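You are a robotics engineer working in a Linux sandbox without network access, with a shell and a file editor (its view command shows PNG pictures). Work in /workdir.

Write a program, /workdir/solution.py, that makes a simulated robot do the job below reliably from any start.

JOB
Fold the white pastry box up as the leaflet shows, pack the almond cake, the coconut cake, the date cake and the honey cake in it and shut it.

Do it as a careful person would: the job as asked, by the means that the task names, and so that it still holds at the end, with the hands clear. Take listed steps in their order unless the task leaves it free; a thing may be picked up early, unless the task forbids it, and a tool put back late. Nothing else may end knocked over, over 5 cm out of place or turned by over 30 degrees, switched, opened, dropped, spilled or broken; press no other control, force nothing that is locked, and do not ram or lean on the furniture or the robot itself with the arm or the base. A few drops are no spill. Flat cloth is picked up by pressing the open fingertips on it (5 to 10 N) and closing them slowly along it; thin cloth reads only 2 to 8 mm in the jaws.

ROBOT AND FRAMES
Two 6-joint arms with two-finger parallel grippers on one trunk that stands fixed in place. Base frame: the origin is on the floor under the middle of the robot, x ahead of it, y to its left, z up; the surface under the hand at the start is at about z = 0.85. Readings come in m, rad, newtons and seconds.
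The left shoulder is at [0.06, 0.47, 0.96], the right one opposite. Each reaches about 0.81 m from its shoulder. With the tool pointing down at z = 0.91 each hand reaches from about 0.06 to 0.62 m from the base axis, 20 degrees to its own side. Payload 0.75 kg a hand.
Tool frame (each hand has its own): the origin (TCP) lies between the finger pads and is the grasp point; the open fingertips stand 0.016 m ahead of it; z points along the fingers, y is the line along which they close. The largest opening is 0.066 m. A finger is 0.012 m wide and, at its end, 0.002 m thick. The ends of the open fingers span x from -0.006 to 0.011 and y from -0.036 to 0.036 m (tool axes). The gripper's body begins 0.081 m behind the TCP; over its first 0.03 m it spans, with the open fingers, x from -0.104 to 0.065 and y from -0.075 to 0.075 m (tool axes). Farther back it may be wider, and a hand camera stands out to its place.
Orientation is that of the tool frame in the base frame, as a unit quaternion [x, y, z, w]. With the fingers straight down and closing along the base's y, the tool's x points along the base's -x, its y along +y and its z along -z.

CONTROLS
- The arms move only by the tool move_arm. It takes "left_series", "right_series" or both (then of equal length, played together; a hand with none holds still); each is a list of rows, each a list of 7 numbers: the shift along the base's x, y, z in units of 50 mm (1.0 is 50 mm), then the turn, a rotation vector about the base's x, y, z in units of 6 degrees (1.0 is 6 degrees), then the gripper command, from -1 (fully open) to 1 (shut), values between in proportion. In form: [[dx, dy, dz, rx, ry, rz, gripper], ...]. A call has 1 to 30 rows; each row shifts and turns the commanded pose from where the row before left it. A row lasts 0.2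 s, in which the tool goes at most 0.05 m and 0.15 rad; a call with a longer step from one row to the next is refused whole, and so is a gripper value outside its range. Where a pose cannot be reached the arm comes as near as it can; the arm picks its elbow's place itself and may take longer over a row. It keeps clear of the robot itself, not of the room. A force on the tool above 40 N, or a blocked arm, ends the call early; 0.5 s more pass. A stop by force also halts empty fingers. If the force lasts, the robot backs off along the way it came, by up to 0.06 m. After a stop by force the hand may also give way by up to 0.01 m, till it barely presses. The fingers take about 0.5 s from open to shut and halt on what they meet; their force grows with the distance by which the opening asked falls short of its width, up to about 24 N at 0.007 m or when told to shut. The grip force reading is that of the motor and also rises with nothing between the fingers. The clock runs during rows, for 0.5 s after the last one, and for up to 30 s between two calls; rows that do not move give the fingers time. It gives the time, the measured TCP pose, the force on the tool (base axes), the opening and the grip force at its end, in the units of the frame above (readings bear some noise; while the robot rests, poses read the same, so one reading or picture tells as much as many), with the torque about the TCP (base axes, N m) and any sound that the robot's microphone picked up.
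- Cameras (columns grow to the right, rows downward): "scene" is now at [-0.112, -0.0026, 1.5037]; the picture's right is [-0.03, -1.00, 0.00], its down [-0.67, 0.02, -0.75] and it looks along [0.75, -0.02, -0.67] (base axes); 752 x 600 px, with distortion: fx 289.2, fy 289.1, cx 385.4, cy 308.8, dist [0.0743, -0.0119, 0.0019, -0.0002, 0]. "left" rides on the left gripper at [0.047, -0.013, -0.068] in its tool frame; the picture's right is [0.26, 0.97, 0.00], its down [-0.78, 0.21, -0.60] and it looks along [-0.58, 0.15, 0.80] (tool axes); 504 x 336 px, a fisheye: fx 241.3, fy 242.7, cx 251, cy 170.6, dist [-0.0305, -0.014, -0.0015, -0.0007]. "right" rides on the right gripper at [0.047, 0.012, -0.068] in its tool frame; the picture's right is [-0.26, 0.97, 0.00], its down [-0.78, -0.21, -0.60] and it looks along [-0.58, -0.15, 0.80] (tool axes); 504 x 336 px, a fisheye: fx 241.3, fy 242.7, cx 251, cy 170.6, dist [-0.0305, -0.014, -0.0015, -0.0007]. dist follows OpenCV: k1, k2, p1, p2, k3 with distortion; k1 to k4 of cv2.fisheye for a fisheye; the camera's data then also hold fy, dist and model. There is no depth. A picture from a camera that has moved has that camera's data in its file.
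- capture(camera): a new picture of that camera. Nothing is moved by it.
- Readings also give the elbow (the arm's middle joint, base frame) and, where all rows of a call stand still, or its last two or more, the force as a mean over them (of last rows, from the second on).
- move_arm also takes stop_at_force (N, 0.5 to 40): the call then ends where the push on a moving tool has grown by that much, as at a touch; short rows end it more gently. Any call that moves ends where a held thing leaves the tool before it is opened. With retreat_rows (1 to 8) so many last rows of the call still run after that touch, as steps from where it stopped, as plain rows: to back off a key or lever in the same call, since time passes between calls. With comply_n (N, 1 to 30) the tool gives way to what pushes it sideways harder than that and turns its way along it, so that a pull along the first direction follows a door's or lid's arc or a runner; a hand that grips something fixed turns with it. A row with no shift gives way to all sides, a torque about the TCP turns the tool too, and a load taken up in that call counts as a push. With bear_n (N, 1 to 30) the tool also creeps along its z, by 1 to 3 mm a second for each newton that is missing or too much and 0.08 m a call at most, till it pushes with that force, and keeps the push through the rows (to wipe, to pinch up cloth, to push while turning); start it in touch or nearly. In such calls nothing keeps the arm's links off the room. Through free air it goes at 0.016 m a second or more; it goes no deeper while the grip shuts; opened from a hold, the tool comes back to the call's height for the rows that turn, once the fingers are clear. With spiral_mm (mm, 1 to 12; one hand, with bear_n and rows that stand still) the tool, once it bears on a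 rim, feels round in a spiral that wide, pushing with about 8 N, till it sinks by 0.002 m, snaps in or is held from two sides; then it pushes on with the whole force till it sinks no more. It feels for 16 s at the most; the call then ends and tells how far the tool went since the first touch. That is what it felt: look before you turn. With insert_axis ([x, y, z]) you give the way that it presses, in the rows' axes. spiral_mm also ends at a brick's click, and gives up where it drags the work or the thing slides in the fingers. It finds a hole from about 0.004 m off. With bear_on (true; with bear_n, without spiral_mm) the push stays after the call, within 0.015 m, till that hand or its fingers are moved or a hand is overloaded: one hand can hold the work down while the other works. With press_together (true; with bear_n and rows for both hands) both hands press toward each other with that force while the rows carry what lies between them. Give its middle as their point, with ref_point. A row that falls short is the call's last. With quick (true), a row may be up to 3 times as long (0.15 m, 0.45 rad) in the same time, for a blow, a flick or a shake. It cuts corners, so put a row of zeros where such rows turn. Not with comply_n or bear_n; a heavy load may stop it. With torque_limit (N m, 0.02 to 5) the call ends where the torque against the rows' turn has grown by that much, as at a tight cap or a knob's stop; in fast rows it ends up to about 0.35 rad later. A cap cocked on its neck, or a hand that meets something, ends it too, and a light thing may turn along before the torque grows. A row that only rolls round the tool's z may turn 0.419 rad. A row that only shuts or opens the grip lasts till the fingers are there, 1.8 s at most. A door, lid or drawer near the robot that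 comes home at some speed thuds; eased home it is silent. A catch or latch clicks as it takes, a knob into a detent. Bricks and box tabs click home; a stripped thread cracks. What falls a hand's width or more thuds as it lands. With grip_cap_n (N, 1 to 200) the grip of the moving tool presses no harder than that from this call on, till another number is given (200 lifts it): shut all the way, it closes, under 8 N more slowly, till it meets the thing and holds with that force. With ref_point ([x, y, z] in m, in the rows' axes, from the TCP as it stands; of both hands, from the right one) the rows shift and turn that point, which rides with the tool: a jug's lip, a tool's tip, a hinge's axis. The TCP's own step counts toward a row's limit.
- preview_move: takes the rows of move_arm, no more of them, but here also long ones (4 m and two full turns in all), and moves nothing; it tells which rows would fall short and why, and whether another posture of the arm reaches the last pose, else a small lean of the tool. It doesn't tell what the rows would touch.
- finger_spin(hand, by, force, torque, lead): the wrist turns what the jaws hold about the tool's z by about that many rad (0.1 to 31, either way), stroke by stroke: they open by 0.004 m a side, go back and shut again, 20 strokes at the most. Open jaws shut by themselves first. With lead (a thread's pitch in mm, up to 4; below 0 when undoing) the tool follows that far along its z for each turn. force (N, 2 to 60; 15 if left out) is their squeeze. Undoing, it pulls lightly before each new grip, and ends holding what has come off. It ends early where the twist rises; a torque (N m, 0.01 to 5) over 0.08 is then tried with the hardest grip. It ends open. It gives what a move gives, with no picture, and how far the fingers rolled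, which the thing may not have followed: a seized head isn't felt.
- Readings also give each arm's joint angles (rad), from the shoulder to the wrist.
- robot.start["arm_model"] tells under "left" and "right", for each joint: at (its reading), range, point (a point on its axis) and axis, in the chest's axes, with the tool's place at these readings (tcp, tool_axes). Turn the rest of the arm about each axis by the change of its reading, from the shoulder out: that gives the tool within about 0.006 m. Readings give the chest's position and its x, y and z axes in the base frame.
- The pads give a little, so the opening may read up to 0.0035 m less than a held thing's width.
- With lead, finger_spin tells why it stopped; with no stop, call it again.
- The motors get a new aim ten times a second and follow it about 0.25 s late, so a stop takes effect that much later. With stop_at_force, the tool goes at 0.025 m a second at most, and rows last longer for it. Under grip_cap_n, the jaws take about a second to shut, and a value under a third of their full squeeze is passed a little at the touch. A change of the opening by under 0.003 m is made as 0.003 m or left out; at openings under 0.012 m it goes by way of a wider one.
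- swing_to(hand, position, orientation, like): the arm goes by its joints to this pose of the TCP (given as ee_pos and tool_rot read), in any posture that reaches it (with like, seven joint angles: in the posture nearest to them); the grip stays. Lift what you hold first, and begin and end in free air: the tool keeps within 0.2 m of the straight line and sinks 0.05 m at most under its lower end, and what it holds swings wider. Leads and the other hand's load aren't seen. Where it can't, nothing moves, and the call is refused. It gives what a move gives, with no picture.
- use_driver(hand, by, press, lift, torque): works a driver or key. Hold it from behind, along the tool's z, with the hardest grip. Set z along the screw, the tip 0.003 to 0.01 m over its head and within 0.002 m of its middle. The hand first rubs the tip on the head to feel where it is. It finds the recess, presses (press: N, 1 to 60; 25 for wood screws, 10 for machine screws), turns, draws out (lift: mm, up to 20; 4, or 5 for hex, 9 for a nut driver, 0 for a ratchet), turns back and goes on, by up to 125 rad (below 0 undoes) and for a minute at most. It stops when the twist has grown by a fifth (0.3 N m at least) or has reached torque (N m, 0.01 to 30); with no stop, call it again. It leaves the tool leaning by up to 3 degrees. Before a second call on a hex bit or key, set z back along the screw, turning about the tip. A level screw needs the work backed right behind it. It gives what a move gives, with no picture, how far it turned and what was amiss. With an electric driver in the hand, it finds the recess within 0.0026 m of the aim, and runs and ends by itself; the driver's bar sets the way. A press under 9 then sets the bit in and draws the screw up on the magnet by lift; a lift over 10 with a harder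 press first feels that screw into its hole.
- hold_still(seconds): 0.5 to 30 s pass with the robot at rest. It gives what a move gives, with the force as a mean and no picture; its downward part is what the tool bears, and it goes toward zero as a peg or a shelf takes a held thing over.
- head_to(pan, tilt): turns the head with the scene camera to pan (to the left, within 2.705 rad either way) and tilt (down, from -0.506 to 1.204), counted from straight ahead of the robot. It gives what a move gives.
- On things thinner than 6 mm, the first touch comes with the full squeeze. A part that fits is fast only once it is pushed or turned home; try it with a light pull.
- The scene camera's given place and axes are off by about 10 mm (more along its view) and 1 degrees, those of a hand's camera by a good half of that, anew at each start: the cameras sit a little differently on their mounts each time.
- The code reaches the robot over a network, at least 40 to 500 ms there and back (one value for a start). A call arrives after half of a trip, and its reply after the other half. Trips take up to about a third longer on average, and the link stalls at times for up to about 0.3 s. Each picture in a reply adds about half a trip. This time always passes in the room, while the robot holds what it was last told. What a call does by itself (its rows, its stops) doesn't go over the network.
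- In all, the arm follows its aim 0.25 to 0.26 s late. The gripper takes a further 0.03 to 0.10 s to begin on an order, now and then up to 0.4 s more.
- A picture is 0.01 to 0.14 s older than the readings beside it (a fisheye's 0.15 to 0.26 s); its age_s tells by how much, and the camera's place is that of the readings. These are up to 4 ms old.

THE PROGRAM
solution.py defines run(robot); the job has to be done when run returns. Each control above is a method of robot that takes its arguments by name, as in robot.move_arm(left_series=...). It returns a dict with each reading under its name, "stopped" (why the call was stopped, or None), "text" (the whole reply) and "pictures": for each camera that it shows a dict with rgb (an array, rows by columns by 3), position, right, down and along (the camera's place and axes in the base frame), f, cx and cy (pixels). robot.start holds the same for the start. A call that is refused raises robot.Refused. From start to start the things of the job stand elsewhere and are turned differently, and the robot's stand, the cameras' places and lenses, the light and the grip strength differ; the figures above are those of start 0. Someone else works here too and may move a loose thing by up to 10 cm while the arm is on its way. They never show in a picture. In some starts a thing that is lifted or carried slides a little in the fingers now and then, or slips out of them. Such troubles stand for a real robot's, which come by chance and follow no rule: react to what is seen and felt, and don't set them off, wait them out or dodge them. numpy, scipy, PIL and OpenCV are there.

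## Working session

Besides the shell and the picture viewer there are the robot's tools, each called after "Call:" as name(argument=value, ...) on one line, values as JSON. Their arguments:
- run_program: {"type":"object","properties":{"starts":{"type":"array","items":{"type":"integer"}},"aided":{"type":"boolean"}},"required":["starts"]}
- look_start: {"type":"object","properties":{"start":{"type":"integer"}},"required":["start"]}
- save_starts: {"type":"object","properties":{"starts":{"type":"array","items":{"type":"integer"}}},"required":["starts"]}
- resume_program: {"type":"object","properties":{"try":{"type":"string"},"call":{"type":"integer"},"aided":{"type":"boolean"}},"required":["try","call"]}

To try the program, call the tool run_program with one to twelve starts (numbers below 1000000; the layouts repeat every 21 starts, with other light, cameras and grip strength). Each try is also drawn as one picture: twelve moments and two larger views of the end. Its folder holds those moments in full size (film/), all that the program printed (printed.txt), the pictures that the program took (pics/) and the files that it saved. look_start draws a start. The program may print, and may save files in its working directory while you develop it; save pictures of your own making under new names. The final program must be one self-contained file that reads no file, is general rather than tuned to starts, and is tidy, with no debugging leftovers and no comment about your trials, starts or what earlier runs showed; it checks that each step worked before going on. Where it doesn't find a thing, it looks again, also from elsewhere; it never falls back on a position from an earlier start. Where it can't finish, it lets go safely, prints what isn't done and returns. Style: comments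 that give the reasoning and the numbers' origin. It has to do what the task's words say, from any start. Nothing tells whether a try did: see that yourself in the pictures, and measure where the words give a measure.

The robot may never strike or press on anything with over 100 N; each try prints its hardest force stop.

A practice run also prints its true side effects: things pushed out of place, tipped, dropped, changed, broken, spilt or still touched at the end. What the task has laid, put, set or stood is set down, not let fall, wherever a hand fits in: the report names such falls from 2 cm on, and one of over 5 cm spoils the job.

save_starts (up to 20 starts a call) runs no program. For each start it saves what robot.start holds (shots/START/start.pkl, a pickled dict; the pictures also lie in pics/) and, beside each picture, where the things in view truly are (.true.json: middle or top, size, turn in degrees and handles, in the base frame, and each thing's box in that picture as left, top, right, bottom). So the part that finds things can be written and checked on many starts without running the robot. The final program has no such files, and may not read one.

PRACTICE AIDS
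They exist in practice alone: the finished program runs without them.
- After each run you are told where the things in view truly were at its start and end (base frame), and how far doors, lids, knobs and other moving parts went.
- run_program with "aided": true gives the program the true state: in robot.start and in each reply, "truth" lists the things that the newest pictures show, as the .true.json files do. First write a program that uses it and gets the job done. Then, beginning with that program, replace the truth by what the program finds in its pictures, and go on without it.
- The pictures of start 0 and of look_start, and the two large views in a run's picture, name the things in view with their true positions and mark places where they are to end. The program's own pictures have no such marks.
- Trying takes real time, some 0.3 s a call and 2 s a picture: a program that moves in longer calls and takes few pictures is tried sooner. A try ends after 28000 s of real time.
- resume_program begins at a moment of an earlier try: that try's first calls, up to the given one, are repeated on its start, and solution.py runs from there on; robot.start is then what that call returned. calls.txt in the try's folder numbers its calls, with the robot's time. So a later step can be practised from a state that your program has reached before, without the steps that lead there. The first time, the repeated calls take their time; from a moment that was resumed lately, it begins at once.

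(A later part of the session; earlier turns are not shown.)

Call:
run_program(starts=[22,25,26,27,30,32,40,34], aided=true)

```text
start 22: the program ran to its end; ended at 514 s after 254 calls; force stops 0; side effects: none; picture: runs/045_start22/film.png
truly, at the start (base frame, m): white pastry box middle [0.398, 0.069, 0.851], turned -99.0 degrees; almond cake middle [0.426, -0.297, 0.864], turned 99.0 degrees; white pastry box inside top [0.4, 0.069, 0.853], turned -99.0 degrees; coconut cake middle [0.358, -0.248, 0.864], turned 9.0 degrees; date cake middle [0.377, -0.365, 0.863], turned 9.0 degrees; honey cake middle [0.309, -0.316, 0.863], turned 99.0 degrees; white pastry box right front ear middle [0.28, -0.022, 0.851], turned to -0.0 degrees (shut 90.0, open 0.0); white pastry box front wall middle [0.3, 0.085, 0.851], turned to -0.0 degrees (shut 90.0, open 0.0); white pastry box wall top middle [0.275, 0.089, 0.851], turned to -0.0 degrees (shut 90.0, open 0.0); white pastry box inner wall middle [0.249, 0.094, 0.851], turned to -0.0 degrees (shut 90.0, open 0.0); white pastry box right side middle [0.38, -0.039, 0.851], turned to 0.0 degrees (shut 90.0, open 0.0); cake salver middle [0.367, -0.307, 0.853], turned 54.0 degrees; white pastry box left front ear middle [0.315, 0.193, 0.851], turned to -0.0 degrees (shut 90.0, open 0.0); white pastry box right back ear middle [0.478, -0.054, 0.851], turned to 0.0 degrees (shut 90.0, open 0.0); white pastry box left side middle [0.416, 0.177, 0.851], turned to 0.0 degrees (shut 90.0, open 0.0); white pastry box back wall middle [0.496, 0.053, 0.851], turned to -0.0 degrees (shut 90.0, open 0.0)
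truly, at the end (base frame, m): white pastry box middle [0.25, 0.056, 0.851], turned -98.0 degrees; almond cake middle [0.274, 0.075, 0.863], turned 92.0 degrees; white pastry box inside top [0.251, 0.056, 0.853], turned -98.0 degrees; coconut cake middle [0.265, 0.019, 0.863], turned 4.0 degrees; date cake middle [0.231, 0.103, 0.862], turned 86.0 degrees; honey cake middle [0.22, 0.05, 0.862], turned 92.0 degrees; white pastry box right lid wing middle [0.322, -0.035, 0.958], turned to 96.4 degrees (shut 90.0, open 0.0); white pastry box lid flap middle [0.328, 0.045, 1.032], turned to 70.8 degrees (shut 90.0, open 0.0); white pastry box wall top middle [0.177, 0.067, 0.897], turned to 85.6 degrees (shut 90.0, open 0.0); white pastry box lid middle [0.35, 0.042, 0.956], turned to 45.9 degrees (shut 90.0, open 0.0); white pastry box left lid wing middle [0.345, 0.125, 0.958], turned to 90.6 degrees (shut 90.0, open 0.0); white pastry box front wall middle [0.174, 0.068, 0.874], turned to 89.4 degrees (shut 90.0, open 0.0); white pastry box inner wall middle [0.181, 0.067, 0.875], turned to 93.4 degrees (shut 90.0, open 0.0); white pastry box left side middle [0.262, 0.142, 0.874], turned to 89.2 degrees (shut 90.0, open 0.0); white pastry box right back ear middle [0.314, -0.014, 0.874], turned to 89.3 degrees (shut 90.0, open 0.0); white pastry box right side middle [0.237, -0.029, 0.874], turned to 90.5 degrees (shut 90.0, open 0.0)
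truly, parts that move: white pastry box right front ear turns from 90 (shut) to 0 (open) degrees: -0 at the start, -77.9 to 172 on the way, 89.6 at the end; white pastry box front wall turns from 90 (shut) to 0 (open) degrees: -0 at the start, -0 to 90.6 on the way, 89.4 at the end; white pastry box wall top turns from 90 (shut) to 0 (open) degrees: -0 at the start, -0 to 87.7 on the way, 85.6 at the end; white pastry box inner wall turns from 90 (shut) to 0 (open) degrees: -0 at the start, -0 to 134.6 on the way, 93.4 at the end; white pastry box right side turns from 90 (shut) to 0 (open) degrees: 0 at the start, 0 to 160.7 on the way, 90.5 at the end; white pastry box left front ear turns from 90 (shut) to 0 (open) degrees: -0 at the start, -77.8 to 172 on the way, 89.6 at the end; white pastry box right back ear turns from 90 (shut) to 0 (open) degrees: 0 at the start, -77.8 to 172 on the way, 89.3 at the end; white pastry box left side turns from 90 (shut) to 0 (open) degrees: 0 at the start, 0 to 160.7 on the way, 89.2 at the end
TROUBLE the lid does not stay shut

start 25: the program ran to its end; ended at 572 s after 269 calls; force stops 0; side effects: cake salver was pushed out of place; picture: runs/045_start25/film.png
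truly, at the start (base frame, m): white pastry box middle [0.396, 0.298, 0.851], turned -87.0 degrees; almond cake middle [0.548, 0.016, 0.864], turned 140.0 degrees; white pastry box inside top [0.398, 0.299, 0.853], turned -87.0 degrees; coconut cake middle [0.464, 0.008, 0.864], turned 50.0 degrees; date cake middle [0.555, -0.068, 0.863], turned 50.0 degrees; honey cake middle [0.472, -0.075, 0.863], turned 140.0 degrees; white pastry box front wall middle [0.297, 0.293, 0.851], turned to -0.0 degrees (shut 90.0, open 0.0); white pastry box wall top middle [0.271, 0.292, 0.851], turned to -0.0 degrees (shut 90.0, open 0.0); white pastry box inner wall middle [0.246, 0.29, 0.851], turned to 0.0 degrees (shut 90.0, open 0.0); white pastry box right front ear middle [0.3, 0.184, 0.851], turned to -0.0 degrees (shut 90.0, open 0.0); white pastry box left front ear middle [0.289, 0.402, 0.851], turned to -0.0 degrees (shut 90.0, open 0.0); white pastry box right side middle [0.402, 0.189, 0.851], turned to 0.0 degrees (shut 90.0, open 0.0); white pastry box left side middle [0.39, 0.407, 0.851], turned to 0.0 degrees (shut 90.0, open 0.0); cake salver middle [0.51, -0.03, 0.853], turned 95.0 degrees; white pastry box back wall middle [0.495, 0.304, 0.851], turned to -0.0 degrees (shut 90.0, open 0.0); white pastry box right back ear middle [0.5, 0.195, 0.851], turned to 0.0 degrees (shut 90.0, open 0.0)
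truly, at the end (base frame, m): white pastry box middle [0.224, 0.143, 0.851], turned -98.0 degrees; almond cake middle [0.248, 0.157, 0.863], turned 134.0 degrees; white pastry box inside top [0.225, 0.142, 0.853], turned -98.0 degrees; coconut cake middle [0.207, 0.192, 0.863], turned 42.0 degrees; date cake middle [0.195, 0.131, 0.862], turned 84.0 degrees; honey cake middle [0.237, 0.104, 0.862], turned 135.0 degrees; white pastry box right lid wing middle [0.315, 0.049, 0.944], turned to 98.2 degrees (shut 90.0, open 0.0); white pastry box lid flap middle [0.328, 0.128, 1.019], turned to 67.1 degrees (shut 90.0, open 0.0); white pastry box wall top middle [0.151, 0.153, 0.897], turned to 86.2 degrees (shut 90.0, open 0.0); white pastry box inner wall middle [0.155, 0.153, 0.875], turned to 92.9 degrees (shut 90.0, open 0.0); white pastry box front wall middle [0.148, 0.154, 0.874], turned to 89.4 degrees (shut 90.0, open 0.0); white pastry box left side middle [0.236, 0.229, 0.874], turned to 88.9 degrees (shut 90.0, open 0.0); white pastry box lid middle [0.343, 0.125, 0.94], turned to 65.8 degrees (shut 90.0, open 0.0); white pastry box left lid wing middle [0.337, 0.207, 0.944], turned to 98.0 degrees (shut 90.0, open 0.0); white pastry box right back ear middle [0.282, 0.072, 0.874], turned to 103.1 degrees (shut 90.0, open 0.0); cake salver middle [0.363, -0.175, 0.853], turned 96.0 degrees
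truly, parts that move: white pastry box front wall turns from 90 (shut) to 0 (open) degrees: -0 at the start, -0 to 90.6 on the way, 89.4 at the end; white pastry box wall top turns from 90 (shut) to 0 (open) degrees: -0 at the start, -0 to 88.3 on the way, 86.2 at the end; white pastry box inner wall turns from 90 (shut) to 0 (open) degrees: 0 at the start, 0 to 133.3 on the way, 92.9 at the end; white pastry box right front ear turns from 90 (shut) to 0 (open) degrees: -0 at the start, -77.7 to 172 on the way, 89.6 at the end; white pastry box left front ear turns from 90 (shut) to 0 (open) degrees: -0 at the start, -78.8 to 172 on the way, 89.6 at the end; white pastry box right side turns from 90 (shut) to 0 (open) degrees: 0 at the start, 0 to 160.6 on the way, 88.9 at the end; white pastry box left side turns from 90 (shut) to 0 (open) degrees: 0 at the start, 0 to 160.9 on the way, 88.9 at the end; white pastry box back wall turns from 90 (shut) to 0 (open) degrees: -0 at the start, -2.1 to 90.6 on the way, 49 at the end
TROUBLE the lid does not stay shut

start 26: the program ran to its end; ended at 547 s after 272 calls; force stops 0; side effects: none; picture: runs/045_start26/film.png
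truly, at the start (base frame, m): white pastry box middle [0.388, 0.184, 0.851], turned -86.0 degrees; almond cake middle [0.419, -0.177, 0.864], turned 136.0 degrees; white pastry box inside top [0.39, 0.185, 0.853], turned -86.0 degrees; coconut cake middle [0.335, -0.179, 0.864], turned 46.0 degrees; date cake middle [0.42, -0.261, 0.863], turned 46.0 degrees; honey cake middle [0.336, -0.263, 0.863], turned 136.0 degrees; white pastry box right front ear middle [0.294, 0.069, 0.851], turned to -0.0 degrees (shut 90.0, open 0.0); white pastry box wall top middle [0.264, 0.176, 0.851], turned to -0.0 degrees (shut 90.0, open 0.0); white pastry box front wall middle [0.289, 0.178, 0.851], turned to -0.0 degrees (shut 90.0, open 0.0); white pastry box inner wall middle [0.238, 0.174, 0.851], turned to -0.0 degrees (shut 90.0, open 0.0); white pastry box right side middle [0.396, 0.076, 0.851], turned to 0.0 degrees (shut 90.0, open 0.0); cake salver middle [0.377, -0.22, 0.853], turned 91.0 degrees; white pastry box left front ear middle [0.279, 0.286, 0.851], turned to -0.0 degrees (shut 90.0, open 0.0); white pastry box right back ear middle [0.494, 0.083, 0.851], turned to 0.0 degrees (shut 90.0, open 0.0); white pastry box back wall middle [0.487, 0.191, 0.851], turned to -0.0 degrees (shut 90.0, open 0.0); white pastry box left side middle [0.381, 0.293, 0.851], turned to 0.0 degrees (shut 90.0, open 0.0)
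truly, at the end (base frame, m): white pastry box middle [0.239, 0.107, 0.851], turned -93.0 degrees; white pastry box inside top [0.241, 0.107, 0.853], turned -93.0 degrees; white pastry box wall top middle [0.166, 0.111, 0.897], turned to 87.0 degrees (shut 90.0, open 0.0); white pastry box left side middle [0.244, 0.194, 0.874], turned to 89.6 degrees (shut 90.0, open 0.0); white pastry box left lid wing middle [0.249, 0.188, 0.876], turned to 91.0 degrees (shut 90.0, open 0.0); white pastry box front wall middle [0.162, 0.112, 0.874], turned to 89.4 degrees (shut 90.0, open 0.0); white pastry box inner wall middle [0.17, 0.111, 0.875], turned to 92.0 degrees (shut 90.0, open 0.0); white pastry box lid flap middle [0.174, 0.111, 0.872], turned to 84.5 degrees (shut 90.0, open 0.0); white pastry box lid middle [0.246, 0.107, 0.893], turned to 95.1 degrees (shut 90.0, open 0.0); white pastry box right back ear middle [0.309, 0.042, 0.874], turned to 89.4 degrees (shut 90.0, open 0.0); white pastry box right lid wing middle [0.239, 0.027, 0.876], turned to 96.9 degrees (shut 90.0, open 0.0); white pastry box right side middle [0.234, 0.021, 0.874], turned to 90.3 degrees (shut 90.0, open 0.0); cake salver middle [0.377, -0.22, 0.853], turned 91.0 degrees; white pastry box back wall middle [0.317, 0.102, 0.874], turned to 87.4 degrees (shut 90.0, open 0.0); orange half middle [0.595, -0.325, 0.868], turned 83.0 degrees; orange half middle [0.68, -0.325, 0.868], turned 88.0 degrees
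truly, parts that move: white pastry box right front ear turns from 90 (shut) to 0 (open) degrees: -0 at the start, -77.4 to 172 on the way, 89.6 at the end; white pastry box wall top turns from 90 (shut) to 0 (open) degrees: -0 at the start, -0 to 89 on the way, 87 at the end; white pastry box front wall turns from 90 (shut) to 0 (open) degrees: -0 at the start, -0 to 90.6 on the way, 89.4 at the end; white pastry box inner wall turns from 90 (shut) to 0 (open) degrees: -0 at the start, -0 to 134.1 on the way, 92 at the end; white pastry box right side turns from 90 (shut) to 0 (open) degrees: 0 at the start, 0 to 160.5 on the way, 90.3 at the end; white pastry box left front ear turns from 90 (shut) to 0 (open) degrees: -0 at the start, -78.7 to 172 on the way, 89.6 at the end; white pastry box right back ear turns from 90 (shut) to 0 (open) degrees: 0 at the start, -77.3 to 172 on the way, 89.4 at the end; white pastry box back wall turns from 90 (shut) to 0 (open) degrees: -0 at the start, -2.3 to 90.5 on the way, 87.4 at the end
DONE

start 27: the program ran to its end; ended at 616 s after 279 calls; force stops 0; side effects: none; picture: runs/045_start27/film.png
truly, at the start (base frame, m): white pastry box middle [0.364, 0.218, 0.851], turned -98.0 degrees; almond cake middle [0.342, -0.038, 0.864], turned -154.0 degrees; white pastry box inside top [0.366, 0.218, 0.853], turned -98.0 degrees; coconut cake middle [0.314, -0.117, 0.864], turned 116.0 degrees; date cake middle [0.421, -0.065, 0.863], turned 116.0 degrees; honey cake middle [0.394, -0.145, 0.863], turned -154.0 degrees; white pastry box right side middle [0.348, 0.11, 0.851], turned to 0.0 degrees (shut 90.0, open 0.0); white pastry box right front ear middle [0.247, 0.125, 0.851], turned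 to -0.0 degrees (shut 90.0, open 0.0); white pastry box front wall middle [0.266, 0.232, 0.851], turned to -0.0 degrees (shut 90.0, open 0.0); white pastry box wall top middle [0.24, 0.236, 0.851], turned to -0.0 degrees (shut 90.0, open 0.0); white pastry box right back ear middle [0.445, 0.095, 0.851], turned to 0.0 degrees (shut 90.0, open 0.0); white pastry box inner wall middle [0.215, 0.24, 0.851], turned to -0.0 degrees (shut 90.0, open 0.0); cake salver middle [0.368, -0.091, 0.853], turned 161.0 degrees; white pastry box back wall middle [0.462, 0.203, 0.851], turned to -0.0 degrees (shut 90.0, open 0.0); white pastry box left side middle [0.38, 0.326, 0.851], turned to 0.0 degrees (shut 90.0, open 0.0); white pastry box left front ear middle [0.279, 0.341, 0.851], turned to 0.0 degrees (shut 90.0, open 0.0)
truly, at the end (base frame, m): white pastry box middle [0.245, 0.122, 0.851], turned -97.0 degrees; white pastry box inside top [0.247, 0.122, 0.853], turned -97.0 degrees; white pastry box wall top middle [0.172, 0.131, 0.897], turned to 85.3 degrees (shut 90.0, open 0.0); white pastry box front wall middle [0.169, 0.131, 0.874], turned to 89.4 degrees (shut 90.0, open 0.0); white pastry box inner wall middle [0.176, 0.13, 0.875], turned to 93.8 degrees (shut 90.0, open 0.0); white pastry box left side middle [0.255, 0.208, 0.874], turned to 89.7 degrees (shut 90.0, open 0.0); white pastry box left lid wing middle [0.259, 0.203, 0.876], turned to 90.1 degrees (shut 90.0, open 0.0); white pastry box lid flap middle [0.18, 0.13, 0.872], turned to 84.4 degrees (shut 90.0, open 0.0); cake salver middle [0.372, -0.084, 0.853], turned 162.0 degrees; white pastry box lid middle [0.252, 0.121, 0.893], turned to 95.2 degrees (shut 90.0, open 0.0); white pastry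 box right side middle [0.235, 0.037, 0.874], turned to 90.6 degrees (shut 90.0, open 0.0); white pastry box right lid wing middle [0.241, 0.042, 0.876], turned to 97.3 degrees (shut 90.0, open 0.0); white pastry box back wall middle [0.322, 0.113, 0.874], turned to 87.4 degrees (shut 90.0, open 0.0); orange half middle [0.595, -0.275, 0.868], turned 83.0 degrees; orange half middle [0.593, -0.359, 0.868], turned 85.0 degrees; orange middle [0.551, -0.451, 0.886]
truly, parts that move: white pastry box right side turns from 90 (shut) to 0 (open) degrees: 0 at the start, 0 to 160.6 on the way, 90.6 at the end; white pastry box right front ear turns from 90 (shut) to 0 (open) degrees: -0 at the start, -77.7 to 172 on the way, 89.6 at the end; white pastry box front wall turns from 90 (shut) to 0 (open) degrees: -0 at the start, -0 to 90.6 on the way, 89.4 at the end; white pastry box wall top turns from 90 (shut) to 0 (open) degrees: -0 at the start, -0 to 86.8 on the way, 85.3 at the end; white pastry box right back ear turns from 90 (shut) to 0 (open) degrees: 0 at the start, -77.7 to 172 on the way, 89.4 at the end; white pastry box inner wall turns from 90 (shut) to 0 (open) degrees: -0 at the start, -0 to 132 on the way, 93.8 at the end; white pastry box back wall turns from 90 (shut) to 0 (open) degrees: -0 at the start, -2.3 to 90.6 on the way, 87.4 at the end; white pastry box left side turns from 90 (shut) to 0 (open) degrees: 0 at the start, 0 to 161.3 on the way, 89.7 at the end
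DONE

start 30: the program ran to its end; ended at 583 s after 301 calls; force stops 0; side effects: none; picture: runs/045_start30/film.png
truly, at the start (base frame, m): white pastry box middle [0.368, 0.147, 0.851], turned 35.0 degrees; almond cake middle [0.365, -0.104, 0.864], turned -172.0 degrees; white pastry box inside top [0.368, 0.149, 0.853], turned 35.0 degrees; coconut cake middle [0.315, -0.172, 0.864], turned 98.0 degrees; date cake middle [0.433, -0.154, 0.863], turned 98.0 degrees; honey cake middle [0.383, -0.222, 0.863], turned -172.0 degrees; white pastry box left side middle [0.279, 0.085, 0.851], turned to 0.0 degrees (shut 90.0, open 0.0); white pastry box left back ear middle [0.223, 0.165, 0.851], turned to 0.0 degrees (shut 90.0, open 0.0); white pastry box left front ear middle [0.338, 0.001, 0.851], turned to -0.0 degrees (shut 90.0, open 0.0); cake salver middle [0.374, -0.163, 0.853], turned 143.0 degrees; white pastry box front wall middle [0.426, 0.066, 0.851], turned to -0.0 degrees (shut 90.0, open 0.0); white pastry box back wall middle [0.311, 0.229, 0.851], turned to -0.0 degrees (shut 90.0, open 0.0); white pastry box wall top middle [0.44, 0.045, 0.851], turned to 0.0 degrees (shut 90.0, open 0.0); white pastry box inner wall middle [0.455, 0.024, 0.851], turned to 0.0 degrees (shut 90.0, open 0.0); white pastry box left lid wing middle [0.175, 0.251, 0.851], turned to 0.0 degrees (shut 90.0, open 0.0); white pastry box right side middle [0.458, 0.21, 0.851], turned to 0.0 degrees (shut 90.0, open 0.0)
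truly, at the end (base frame, m): white pastry box middle [0.226, 0.122, 0.851], turned -82.0 degrees; almond cake middle [0.242, 0.145, 0.863], turned -165.0 degrees; white pastry box inside top [0.227, 0.123, 0.853], turned -82.0 degrees; coconut cake middle [0.189, 0.163, 0.863], turned 106.0 degrees; date cake middle [0.197, 0.093, 0.862], turned 97.0 degrees; honey cake middle [0.246, 0.087, 0.862], turned -160.0 degrees; white pastry box right lid wing middle [0.34, 0.057, 0.958], turned to 96.1 degrees (shut 90.0, open 0.0); white pastry box left lid wing middle [0.318, 0.218, 0.958], turned to 89.7 degrees (shut 90.0, open 0.0); white pastry box lid flap middle [0.344, 0.139, 1.036], turned to 53.6 degrees (shut 90.0, open 0.0); white pastry box left side middle [0.214, 0.208, 0.874], turned to 89.4 degrees (shut 90.0, open 0.0); white pastry box left front ear middle [0.145, 0.17, 0.874], turned to 89.6 degrees (shut 90.0, open 0.0); white pastry box wall top middle [0.153, 0.112, 0.897], turned to 86.6 degrees (shut 90.0, open 0.0); white pastry box lid middle [0.345, 0.139, 0.953], turned to 37.9 degrees (shut 90.0, open 0.0); white pastry box left back ear middle [0.29, 0.193, 0.874], turned to 88.9 degrees (shut 90.0, open 0.0); white pastry box inner wall middle [0.157, 0.113, 0.875], turned to 92.5 degrees (shut 90.0, open 0.0); white pastry box front wall middle [0.149, 0.112, 0.874], turned to 89.4 degrees (shut 90.0, open 0.0)
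truly, parts that move: white pastry box left side turns from 90 (shut) to 0 (open) degrees: 0 at the start, 0 to 161 on the way, 89.4 at the end; white pastry box left back ear turns from 90 (shut) to 0 (open) degrees: 0 at the start, -78.9 to 172 on the way, 88.9 at the end; white pastry box left front ear turns from 90 (shut) to 0 (open) degrees: -0 at the start, -78.9 to 172 on the way, 89.6 at the end; white pastry box front wall turns from 90 (shut) to 0 (open) degrees: -0 at the start, -0 to 90.6 on the way, 89.4 at the end; white pastry box back wall turns from 90 (shut) to 0 (open) degrees: -0 at the start, -2.2 to 90.5 on the way, 42.9 at the end; white pastry box wall top turns from 90 (shut) to 0 (open) degrees: 0 at the start, 0 to 88.9 on the way, 86.6 at the end; white pastry box inner wall turns from 90 (shut) to 0 (open) degrees: 0 at the start, 0 to 134 on the way, 92.5 at the end; white pastry box left lid wing turns from 90 (shut) to 0 (open) degrees: 0 at the start, 0 to 172 on the way, 89.7 at the end
TROUBLE the box is not to be seen where it should be

start 32: the program ran to its end; ended at 496 s after 261 calls; force stops 0; side effects: cake salver was pushed out of place; picture: runs/045_start32/film.png
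truly, at the start (base frame, m): white pastry box middle [0.357, 0.258, 0.851], turned -94.0 degrees; almond cake middle [0.414, -0.108, 0.864], turned 33.0 degrees; white pastry box inside top [0.359, 0.258, 0.853], turned -94.0 degrees; coconut cake middle [0.431, -0.026, 0.864], turned -57.0 degrees; date cake middle [0.332, -0.091, 0.863], turned -57.0 degrees; honey cake middle [0.349, -0.009, 0.863], turned 33.0 degrees; white pastry box right side middle [0.349, 0.15, 0.851], turned to 0.0 degrees (shut 90.0, open 0.0); white pastry box front wall middle [0.258, 0.266, 0.851], turned to -0.0 degrees (shut 90.0, open 0.0); cake salver middle [0.381, -0.058, 0.853], turned -12.0 degrees; white pastry box back wall middle [0.456, 0.251, 0.851], turned to -0.0 degrees (shut 90.0, open 0.0); white pastry box wall top middle [0.232, 0.268, 0.851], turned to -0.0 degrees (shut 90.0, open 0.0); white pastry box right front ear middle [0.247, 0.157, 0.851], turned to -0.0 degrees (shut 90.0, open 0.0); white pastry box left side middle [0.365, 0.367, 0.851], turned to 0.0 degrees (shut 90.0, open 0.0); white pastry box right back ear middle [0.447, 0.142, 0.851], turned to 0.0 degrees (shut 90.0, open 0.0); white pastry box inner wall middle [0.207, 0.27, 0.851], turned to -0.0 degrees (shut 90.0, open 0.0); white pastry box left front ear middle [0.264, 0.375, 0.851], turned to -0.0 degrees (shut 90.0, open 0.0)
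truly, at the end (base frame, m): white pastry box middle [0.245, 0.182, 0.851], turned -87.0 degrees; almond cake middle [0.269, 0.143, 0.863], turned 42.0 degrees; white pastry box inside top [0.246, 0.182, 0.853], turned -87.0 degrees; coconut cake middle [0.27, 0.198, 0.863], turned -43.0 degrees; date cake middle [0.22, 0.216, 0.862], turned -86.0 degrees; honey cake middle [0.22, 0.17, 0.871], turned 35.0 degrees; white pastry box lid flap middle [0.326, 0.186, 1.035], turned to 64.6 degrees (shut 90.0, open 0.0); white pastry box wall top middle [0.171, 0.178, 0.897], turned to 86.9 degrees (shut 90.0, open 0.0); white pastry box right lid wing middle [0.334, 0.106, 0.959], turned to 97.0 degrees (shut 90.0, open 0.0); white pastry box left lid wing middle [0.326, 0.268, 0.959], turned to 91.6 degrees (shut 90.0, open 0.0); white pastry box inner wall middle [0.175, 0.178, 0.875], turned to 92.2 degrees (shut 90.0, open 0.0); white pastry box front wall middle [0.168, 0.178, 0.874], turned to 89.4 degrees (shut 90.0, open 0.0); white pastry box left side middle [0.241, 0.268, 0.874], turned to 90.2 degrees (shut 90.0, open 0.0); white pastry box lid middle [0.347, 0.187, 0.957], turned to 45.0 degrees (shut 90.0, open 0.0); white pastry box left back ear middle [0.315, 0.246, 0.874], turned to 89.2 degrees (shut 90.0, open 0.0); white pastry box right side middle [0.249, 0.096, 0.874], turned to 90.0 degrees (shut 90.0, open 0.0)
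truly, parts that move: white pastry box right side turns from 90 (shut) to 0 (open) degrees: 0 at the start, 0 to 160.4 on the way, 90 at the end; white pastry box front wall turns from 90 (shut) to 0 (open) degrees: -0 at the start, -0 to 90.6 on the way, 89.4 at the end; white pastry box back wall turns from 90 (shut) to 0 (open) degrees: -0 at the start, -1.9 to 90.5 on the way, 48.3 at the end; white pastry box wall top turns from 90 (shut) to 0 (open) degrees: -0 at the start, -0 to 88.8 on the way, 86.9 at the end; white pastry box right front ear turns from 90 (shut) to 0 (open) degrees: -0 at the start, -76.8 to 172 on the way, 89.6 at the end; white pastry box left side turns from 90 (shut) to 0 (open) degrees: 0 at the start, 0 to 161.4 on the way, 90.2 at the end; white pastry box right back ear turns from 90 (shut) to 0 (open) degrees: 0 at the start, -76.8 to 172 on the way, 89 at the end; white pastry box inner wall turns from 90 (shut) to 0 (open) degrees: -0 at the start, -0 to 131.7 on the way, 92.2 at the end
TROUBLE the left hand does not reach [ 0.37 -0.26  1.02]

start 40: the program ran to its end; ended at 596 s after 321 calls; force stops 0; side effects: cake salver was pushed out of place; picture: runs/045_start40/film.png
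truly, at the start (base frame, m): white pastry box middle [0.474, 0.286, 0.851], turned -83.0 degrees; almond cake middle [0.418, -0.139, 0.864], turned -31.0 degrees; white pastry box inside top [0.476, 0.286, 0.853], turned -83.0 degrees; coconut cake middle [0.499, -0.118, 0.864], turned -121.0 degrees; date cake middle [0.397, -0.057, 0.863], turned -121.0 degrees; honey cake middle [0.479, -0.037, 0.863], turned -31.0 degrees; white pastry box inner wall middle [0.325, 0.266, 0.851], turned to 0.0 degrees (shut 90.0, open 0.0); white pastry box wall top middle [0.35, 0.27, 0.851], turned to 0.0 degrees (shut 90.0, open 0.0); white pastry box front wall middle [0.376, 0.273, 0.851], turned to -0.0 degrees (shut 90.0, open 0.0); white pastry box right front ear middle [0.387, 0.164, 0.851], turned to -0.0 degrees (shut 90.0, open 0.0); white pastry box left front ear middle [0.359, 0.381, 0.851], turned to -0.0 degrees (shut 90.0, open 0.0); white pastry box right side middle [0.488, 0.178, 0.851], turned to 0.0 degrees (shut 90.0, open 0.0); white pastry box left side middle [0.46, 0.394, 0.851], turned to 0.0 degrees (shut 90.0, open 0.0); cake salver middle [0.448, -0.088, 0.853], turned -76.0 degrees; white pastry box back wall middle [0.573, 0.299, 0.851], turned to -0.0 degrees (shut 90.0, open 0.0); white pastry box right back ear middle [0.586, 0.191, 0.851], turned to 0.0 degrees (shut 90.0, open 0.0)
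truly, at the end (base frame, m): white pastry box middle [0.354, 0.106, 0.851], turned -88.0 degrees; almond cake middle [0.328, 0.099, 0.863], turned -24.0 degrees; white pastry box inside top [0.355, 0.106, 0.853], turned -88.0 degrees; coconut cake middle [0.377, 0.075, 0.863], turned -123.0 degrees; date cake middle [0.332, 0.148, 0.862], turned -86.0 degrees; honey cake middle [0.378, 0.13, 0.862], turned -25.0 degrees; white pastry box right lid wing middle [0.447, 0.027, 0.959], turned to 87.4 degrees (shut 90.0, open 0.0); white pastry box left lid wing middle [0.442, 0.191, 0.959], turned to 90.2 degrees (shut 90.0, open 0.0); white pastry box lid flap middle [0.446, 0.109, 1.035], turned to 64.6 degrees (shut 90.0, open 0.0); white pastry box left side middle [0.351, 0.193, 0.874], turned to 89.4 degrees (shut 90.0, open 0.0); white pastry box lid middle [0.461, 0.11, 0.956], turned to 42.4 degrees (shut 90.0, open 0.0); white pastry box left back ear middle [0.425, 0.17, 0.874], turned to 89.0 degrees (shut 90.0, open 0.0); white pastry box right back ear middle [0.429, 0.048, 0.874], turned to 88.9 degrees (shut 90.0, open 0.0); white pastry box wall top middle [0.28, 0.104, 0.897], turned to 86.4 degrees (shut 90.0, open 0.0); white pastry box inner wall middle [0.284, 0.104, 0.875], turned to 92.7 degrees (shut 90.0, open 0.0); white pastry box right side middle [0.357, 0.02, 0.874], turned to 89.5 degrees (shut 90.0, open 0.0)
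truly, parts that move: white pastry box inner wall turns from 90 (shut) to 0 (open) degrees: 0 at the start, 0 to 133.1 on the way, 92.7 at the end; white pastry box wall top turns from 90 (shut) to 0 (open) degrees: 0 at the start, 0 to 88.3 on the way, 86.4 at the end; white pastry box front wall turns from 90 (shut) to 0 (open) degrees: -0 at the start, -0 to 90.6 on the way, 89.4 at the end; white pastry box right front ear turns from 90 (shut) to 0 (open) degrees: -0 at the start, -78.2 to 172 on the way, 89.6 at the end; white pastry box left front ear turns from 90 (shut) to 0 (open) degrees: -0 at the start, -78.8 to 172 on the way, 89.6 at the end; white pastry box right side turns from 90 (shut) to 0 (open) degrees: 0 at the start, 0 to 160.8 on the way, 89.5 at the end; white pastry box left side turns from 90 (shut) to 0 (open) degrees: 0 at the start, 0 to 161.1 on the way, 89.4 at the end; white pastry box back wall turns from 90 (shut) to 0 (open) degrees: -0 at the start, -2 to 90.6 on the way, 90.5 at the end
TROUBLE the box is not to be seen where it should be

start 34: the program ran to its end; ended at 512 s after 259 calls; force stops 1, the hardest at 40 N; side effects: none; picture: runs/045_start34/film.png
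truly, at the start (base frame, m): white pastry box middle [0.351, 0.066, 0.851], turned -109.0 degrees; almond cake middle [0.397, -0.317, 0.864], turned 16.0 degrees; white pastry box inside top [0.353, 0.066, 0.853], turned -109.0 degrees; coconut cake middle [0.438, -0.244, 0.864], turned -74.0 degrees; date cake middle [0.324, -0.276, 0.863], turned -74.0 degrees; honey cake middle [0.364, -0.203, 0.863], turned 16.0 degrees; white pastry box right side middle [0.315, -0.037, 0.851], turned to 0.0 degrees (shut 90.0, open 0.0); white pastry box right front ear middle [0.219, -0.003, 0.851], turned to -0.0 degrees (shut 90.0, open 0.0); white pastry box front wall middle [0.257, 0.099, 0.851], turned to -0.0 degrees (shut 90.0, open 0.0); white pastry box wall top middle [0.233, 0.107, 0.851], turned to -0.0 degrees (shut 90.0, open 0.0); white pastry box right back ear middle [0.408, -0.069, 0.851], turned to 0.0 degrees (shut 90.0, open 0.0); white pastry box inner wall middle [0.209, 0.116, 0.851], turned to -0.0 degrees (shut 90.0, open 0.0); cake salver middle [0.381, -0.26, 0.853], turned -29.0 degrees; white pastry box back wall middle [0.445, 0.034, 0.851], turned to -0.0 degrees (shut 90.0, open 0.0); white pastry box left side middle [0.387, 0.169, 0.851], turned to 0.0 degrees (shut 90.0, open 0.0); white pastry box left front ear middle [0.291, 0.203, 0.851], turned to 0.0 degrees (shut 90.0, open 0.0)
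truly, at the end (base frame, m): white pastry box middle [0.296, 0.016, 0.851], turned -55.0 degrees; almond cake middle [0.303, 0.047, 0.863], turned 46.0 degrees; white pastry box inside top [0.297, 0.017, 0.853], turned -55.0 degrees; coconut cake middle [0.281, -0.002, 0.871], turned -53.0 degrees; date cake middle [0.255, 0.038, 0.862], turned -54.0 degrees; honey cake middle [0.333, -0.001, 0.862], turned 49.0 degrees; white pastry box left side middle [0.246, 0.087, 0.874], turned to 89.7 degrees (shut 90.0, open 0.0); white pastry box wall top middle [0.235, -0.026, 0.897], turned to 85.9 degrees (shut 90.0, open 0.0); white pastry box inner wall middle [0.239, -0.024, 0.875], turned to 93.2 degrees (shut 90.0, open 0.0); white pastry box front wall middle [0.233, -0.028, 0.874], turned to 89.4 degrees (shut 90.0, open 0.0); white pastry box right side middle [0.345, -0.055, 0.874], turned to 90.5 degrees (shut 90.0, open 0.0); white pastry box left back ear middle [0.321, 0.108, 0.874], turned to 90.5 degrees (shut 90.0, open 0.0); cake salver middle [0.381, -0.26, 0.853], turned -29.0 degrees; white pastry box left lid wing middle [0.373, 0.169, 0.933], turned to 91.5 degrees (shut 90.0, open 0.0); white pastry box right back ear middle [0.39, 0.008, 0.874], turned to 90.4 degrees (shut 90.0, open 0.0); white pastry box back wall middle [0.376, 0.072, 0.858], turned to 15.8 degrees (shut 90.0, open 0.0)
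truly, parts that move: white pastry box right side turns from 90 (shut) to 0 (open) degrees: 0 at the start, 0 to 160.5 on the way, 90.5 at the end; white pastry box right front ear turns from 90 (shut) to 0 (open) degrees: -0 at the start, -77.4 to 172 on the way, 89.6 at the end; white pastry box front wall turns from 90 (shut) to 0 (open) degrees: -0 at the start, -0 to 90.6 on the way, 89.4 at the end; white pastry box wall top turns from 90 (shut) to 0 (open) degrees: -0 at the start, -0 to 88.6 on the way, 85.9 at the end; white pastry box right back ear turns from 90 (shut) to 0 (open) degrees: 0 at the start, -77.4 to 172 on the way, 90.4 at the end; white pastry box inner wall turns from 90 (shut) to 0 (open) degrees: -0 at the start, -0 to 131.3 on the way, 93.2 at the end; white pastry box back wall turns from 90 (shut) to 0 (open) degrees: -0 at the start, -2.4 to 90.5 on the way, 15.8 at the end; white pastry box left side turns from 90 (shut) to 0 (open) degrees: 0 at the start, 0 to 160.7 on the way, 89.7 at the end
TROUBLE the lid does not stay shut
```

```bash
cd /workdir && cat > dev/s.sh <<'E'
#!/bin/bash
# s.sh run from [to] : the log between stage marks, shortened
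awk -v a="== $2" -v b="== ${3:-zzz}" 'index($0,a)==1{f=1} index($0,b)==1{f=0} f' /workdir/runs/$1/out.txt | sed -E 's/ op 0.0//g; s/ [0-9]+s\] /] /; s/_([a-z])[a-z]*:[0-9][0-9]/_\1/; s/(alm|coc|hon|dat|cak|[lr][fb]e|[lr]s|fr|to|in)=[-0-9,/t]* ?//g; s/ +$//' | cut -c1-${W:-170}
E
chmod +x dev/s.sh; for s in 26 22 40; do echo "--- $s"; dev/s.sh 045_start$s shut | head -22; done
```

```text
--- 26
== shut call 219
[220] view_l57 L -130,-4,149 off 0,-4,-1 F -4,-3,-2 op 68.3 |
  (221) see left 0.66 0.1s err -1,2,1 fr 83/89 lw 95/91
[222] lower_l56 R 18,-84,18 off -2,-1,-2 F 4,-1,2 L -21,195,90 off -1,1,5 F -5,-7,-1 op 68.3 |
[223] lower_l58 L -20,-60,102 off 0,1,-1 F 5,5,1 op 68.3 | box=317,53,-89 li=63
[224] lower_l60 R 29,90,17 off -1,1,-5 F -6,8,-2 | box=315,53,-89 ba=90
[225] lower_l62 L -21,-50,93 off -1,1,-2 F -5,-5,0 op 45.7 | box=312,53,-89 li=66
[226] lower_l63 L -26,-40,78 off -6,6,-3 F 4,-1,1 op 33.0 R 30,86,17 off 0,-3,-5 F -3,9,-1 | box=318,58,-94 li=71 tu=112
[227] lower_l65 L -25,-42,57 off -5,8,-2 F -2,-2,4 op 33.5 | box=318,59,-95 li=81 tu=113
[228] lower_l67 L -22,-47,55 off -2,4,-2 F -1,2,5 op 33.2 R 32,107,25 off 2,3,3 F 6,-6,0 | box=318,56,-94 li=82 tu=105
[229] lower_l69 L -20,-77,95 off 0,2,-2 F 0,-1,-3 op 68.3 R 153,118,88 off 3,4,-4 F -3,6,0 | box=290,55,-94 li=83 tu=91
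[230] view_s76 L -101,-118,109 off -1,2,-1 F 5,2,0 op 68.3 |
  (231) see left 0.41 0.2s err 34,-2,0 fr 82/89 to 92/87 in 96/92 li 46/83!! tu 71/91!! lw 95/91
[232] view_l57 L -130,1,149 off 0,1,-1 F -3,-4,-2 op 68.3 | ba=86
  (233) see left 0.23 0.1s err 34,-2,0 ba 34/86 lw 95/91
  (233) see left 0.27 0.2s err 34,-2,0 ba 34/86 lw 95/91
  (234) see scene 0.53 0.1s err 7,5,0 ba 42/86!! li 93/83 lw 96/91
  (234) see left 0.69 0.1s err 4,6,0 li 91/83 lw 96/91
[235] lower_l56 R 18,-84,20 off -2,-1,0 F 5,-1,0 L -19,-69,62 off 1,-2,1 F 1,0,2 op 68.3 | box=294,56,-93 ba=47 li=43
[236] lower_l58 L -24,-66,100 off -4,-4,-3 F -1,1,-1 op 68.3 | box=295,56,-93 tu=65
[237] lower_l60 R 29,92,18 off -1,3,-4 F -5,5,-2 | box=266,88,-91 ba=48 li=45
[238] lower_l62 L -22,-46,89 off -2,-1,-2 F 5,4,0 op 36.9 | box=265,88,-91 rw=97
--- 22
== shut call 215
[216] view_l57 L -130,-1,148 off 0,-1,-2 F -4,-3,-2 op 68.0 |
  (217) see left 0.75 0.1s err 1,4,0 to 79/86 lfe 86/90 rs 94/90
[218] lower_l56 R 23,-85,21 off 3,-2,1 F 4,-2,0 L -18,180,103 off 2,-3,5 F -8,-10,-2 op 68.0 |
[219] lower_l58 L -19,-62,103 off 1,0,-1 F 6,6,2 op 68.4 | box=324,28,-90 li=62
[220] lower_l60 R 31,88,20 off 1,-1,-2 F -5,8,-2 | box=321,28,-91 ba=91
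[221] lower_l62 L -21,-54,92 off -1,-4,-2 F -2,-3,2 op 44.4 | box=317,29,-90 ba=90 li=67 tu=67
[222] lower_l63 L -24,-41,80 off -4,5,-1 F 4,-1,2 op 31.0 R 31,83,20 off 1,-6,-2 F 0,6,-1 | box=321,33,-94 li=69 tu=122
[223] lower_l65 L -25,-42,60 off -5,8,1 F -1,-2,4 op 31.9 | box=321,34,-95 ba=91 li=78 tu=126
[224] lower_l67 L -21,-52,57 off -1,0,0 F 1,1,4 op 33.4 R 31,105,25 off 1,1,3 F 5,-7,0 | box=318,31,-94 ba=90 li=82 tu=110
[225] lower_l69 L -21,-79,96 off -1,1,-1 F 0,-1,-3 op 68.0 R 151,114,91 off 1,0,-1 F -3,5,-1 | box=298,33,-93 li=67 tu=70
[226] view_s76 L -100,-121,110 off 0,-1,0 F 5,2,0 op 68.0 | box=298,35,-93 li=42
  (227) see left 0.41 0.2s err 28,2,0 to 79/86 li 50/42 lfe 85/90 rs 94/90 rw 100/97
[228] view_l57 L -131,3,149 off -1,3,-1 F -3,-4,-3 op 68.0 | ba=47
  (229) see left 0.39 0.1s err 28,2,0 ba 42/47 li 50/42 lfe 85/90 rs 94/90 rw 100/97
  (229) see left 0.74 0.2s err 4,3,0 lfe 85/90 rw 102/97
[230] lower_l56 R 19,-84,22 off -1,-1,2 F 6,-2,0 L -17,90,154 off 3,-1,5 F 1,0,2 op 68.0 | box=302,36,-93
[231] lower_l58 L -19,-64,103 off 1,-2,0 F 6,4,0 op 68.0 | li=71
[232] lower_l60 R 31,90,21 off 1,1,-1 F -6,5,-1 | box=298,37,-94 ba=87 li=67
[233] lower_l62 L -18,-51,95 off 2,-2,3 F 0,1,3 op 43.3 | ba=88
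[234] lower_l63 L -23,-42,80 off -3,4,0 F 4,-1,1 op 33.4 R 31,85,20 off 1,-4,-2 F -2,7,-2 | box=298,40,-97 li=74 tu=113
[235] lower_l65 L -23,-46,60 off -3,5,0 F 0,-2,3 op 33.4 | box=298,41,-98 ba=90 li=80
--- 40
== shut call 303
[304] view_l57 L -129,3,156 off 1,3,6 F -3,-3,-2 op 68.3 |
  (305) see left 0.72 0.1s err -4,3,0 to 78/86 lfe 85/90 rs 93/90
[306] lower_l56 R 18,-82,22 off -2,1,2 F 4,-2,1 L -19,179,106 off 2,1,4 F -2,0,0 op 68.3 | box=381,100,-91
[307] lower_l58 L -19,-62,104 off 1,0,0 F 5,4,1 op 68.3 | box=379,102,-88 li=63
[308] lower_l60 R 30,93,28 off 0,4,5 F 8,-7,1 | box=378,102,-88 ba=91
[309] lower_l62 L -21,-52,93 off -1,-2,-1 F -1,-1,2 op 44.7 | box=375,103,-88 ba=90 li=66
[310] lower_l63 L -23,-44,80 off -3,2,-1 F 3,-1,1 op 33.1 R 31,90,26 off 1,1,4 F 10,-3,2 | box=377,103,-90 li=72 tu=117
[311] lower_l65 L -26,-46,60 off -6,5,0 F -1,-1,3 op 33.7 | box=377,105,-91 li=79 tu=115
[312] lower_l67 L -23,-50,56 off -3,1,-1 F -1,1,3 op 33.7 R 30,103,17 off -1,-1,-5 F -9,10,-1 | box=376,104,-91 li=81 tu=106
[313] lower_l69 L -20,-79,99 off 0,1,2 F 1,0,-3 op 68.3 R 153,116,88 off 3,2,-4 F -5,8,-1 | box=354,105,-88 li=67 rw=87 tu=65
[314] view_s76 L -99,-121,111 off 1,-1,1 F 4,2,1 op 68.3 | box=354,106,-88 li=42
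  (315) see left 0.52 0.2s err -5,5,0 to 62/86 in 97/93 li 85/42!! lfe 85/90 rs 93/90 rw 93/87
[316] view_l57 L -130,1,152 off 0,1,2 F -2,-4,-2 op 68.3 |
  (317) see left 0.37 0.1s err -5,5,0 tu 91/65 lfe 85/90 rs 93/90 rw 93/87
  (317) see left 0.40 0.2s err -5,5,0 tu 91/65 lfe 85/90 rs 93/90 rw 93/87
  (318) see scene 0.52 0.1s err 148,15,0 to 65/86 tu 91/65!! rbe 86/89 rw 93/87
  (318) see left 0.23 0.1s err 148,15,0 to 65/86 rbe 86/89 rw 93/87
[319] let_g49 L -126,-155,198 off -2,0,-2 F 1,3,-1 op 68.3 R 169,-21,196 off -2,0,-4 F -2,3,-2 op 12.3 |
TROUBLE the box is not to be seen where it should be
```

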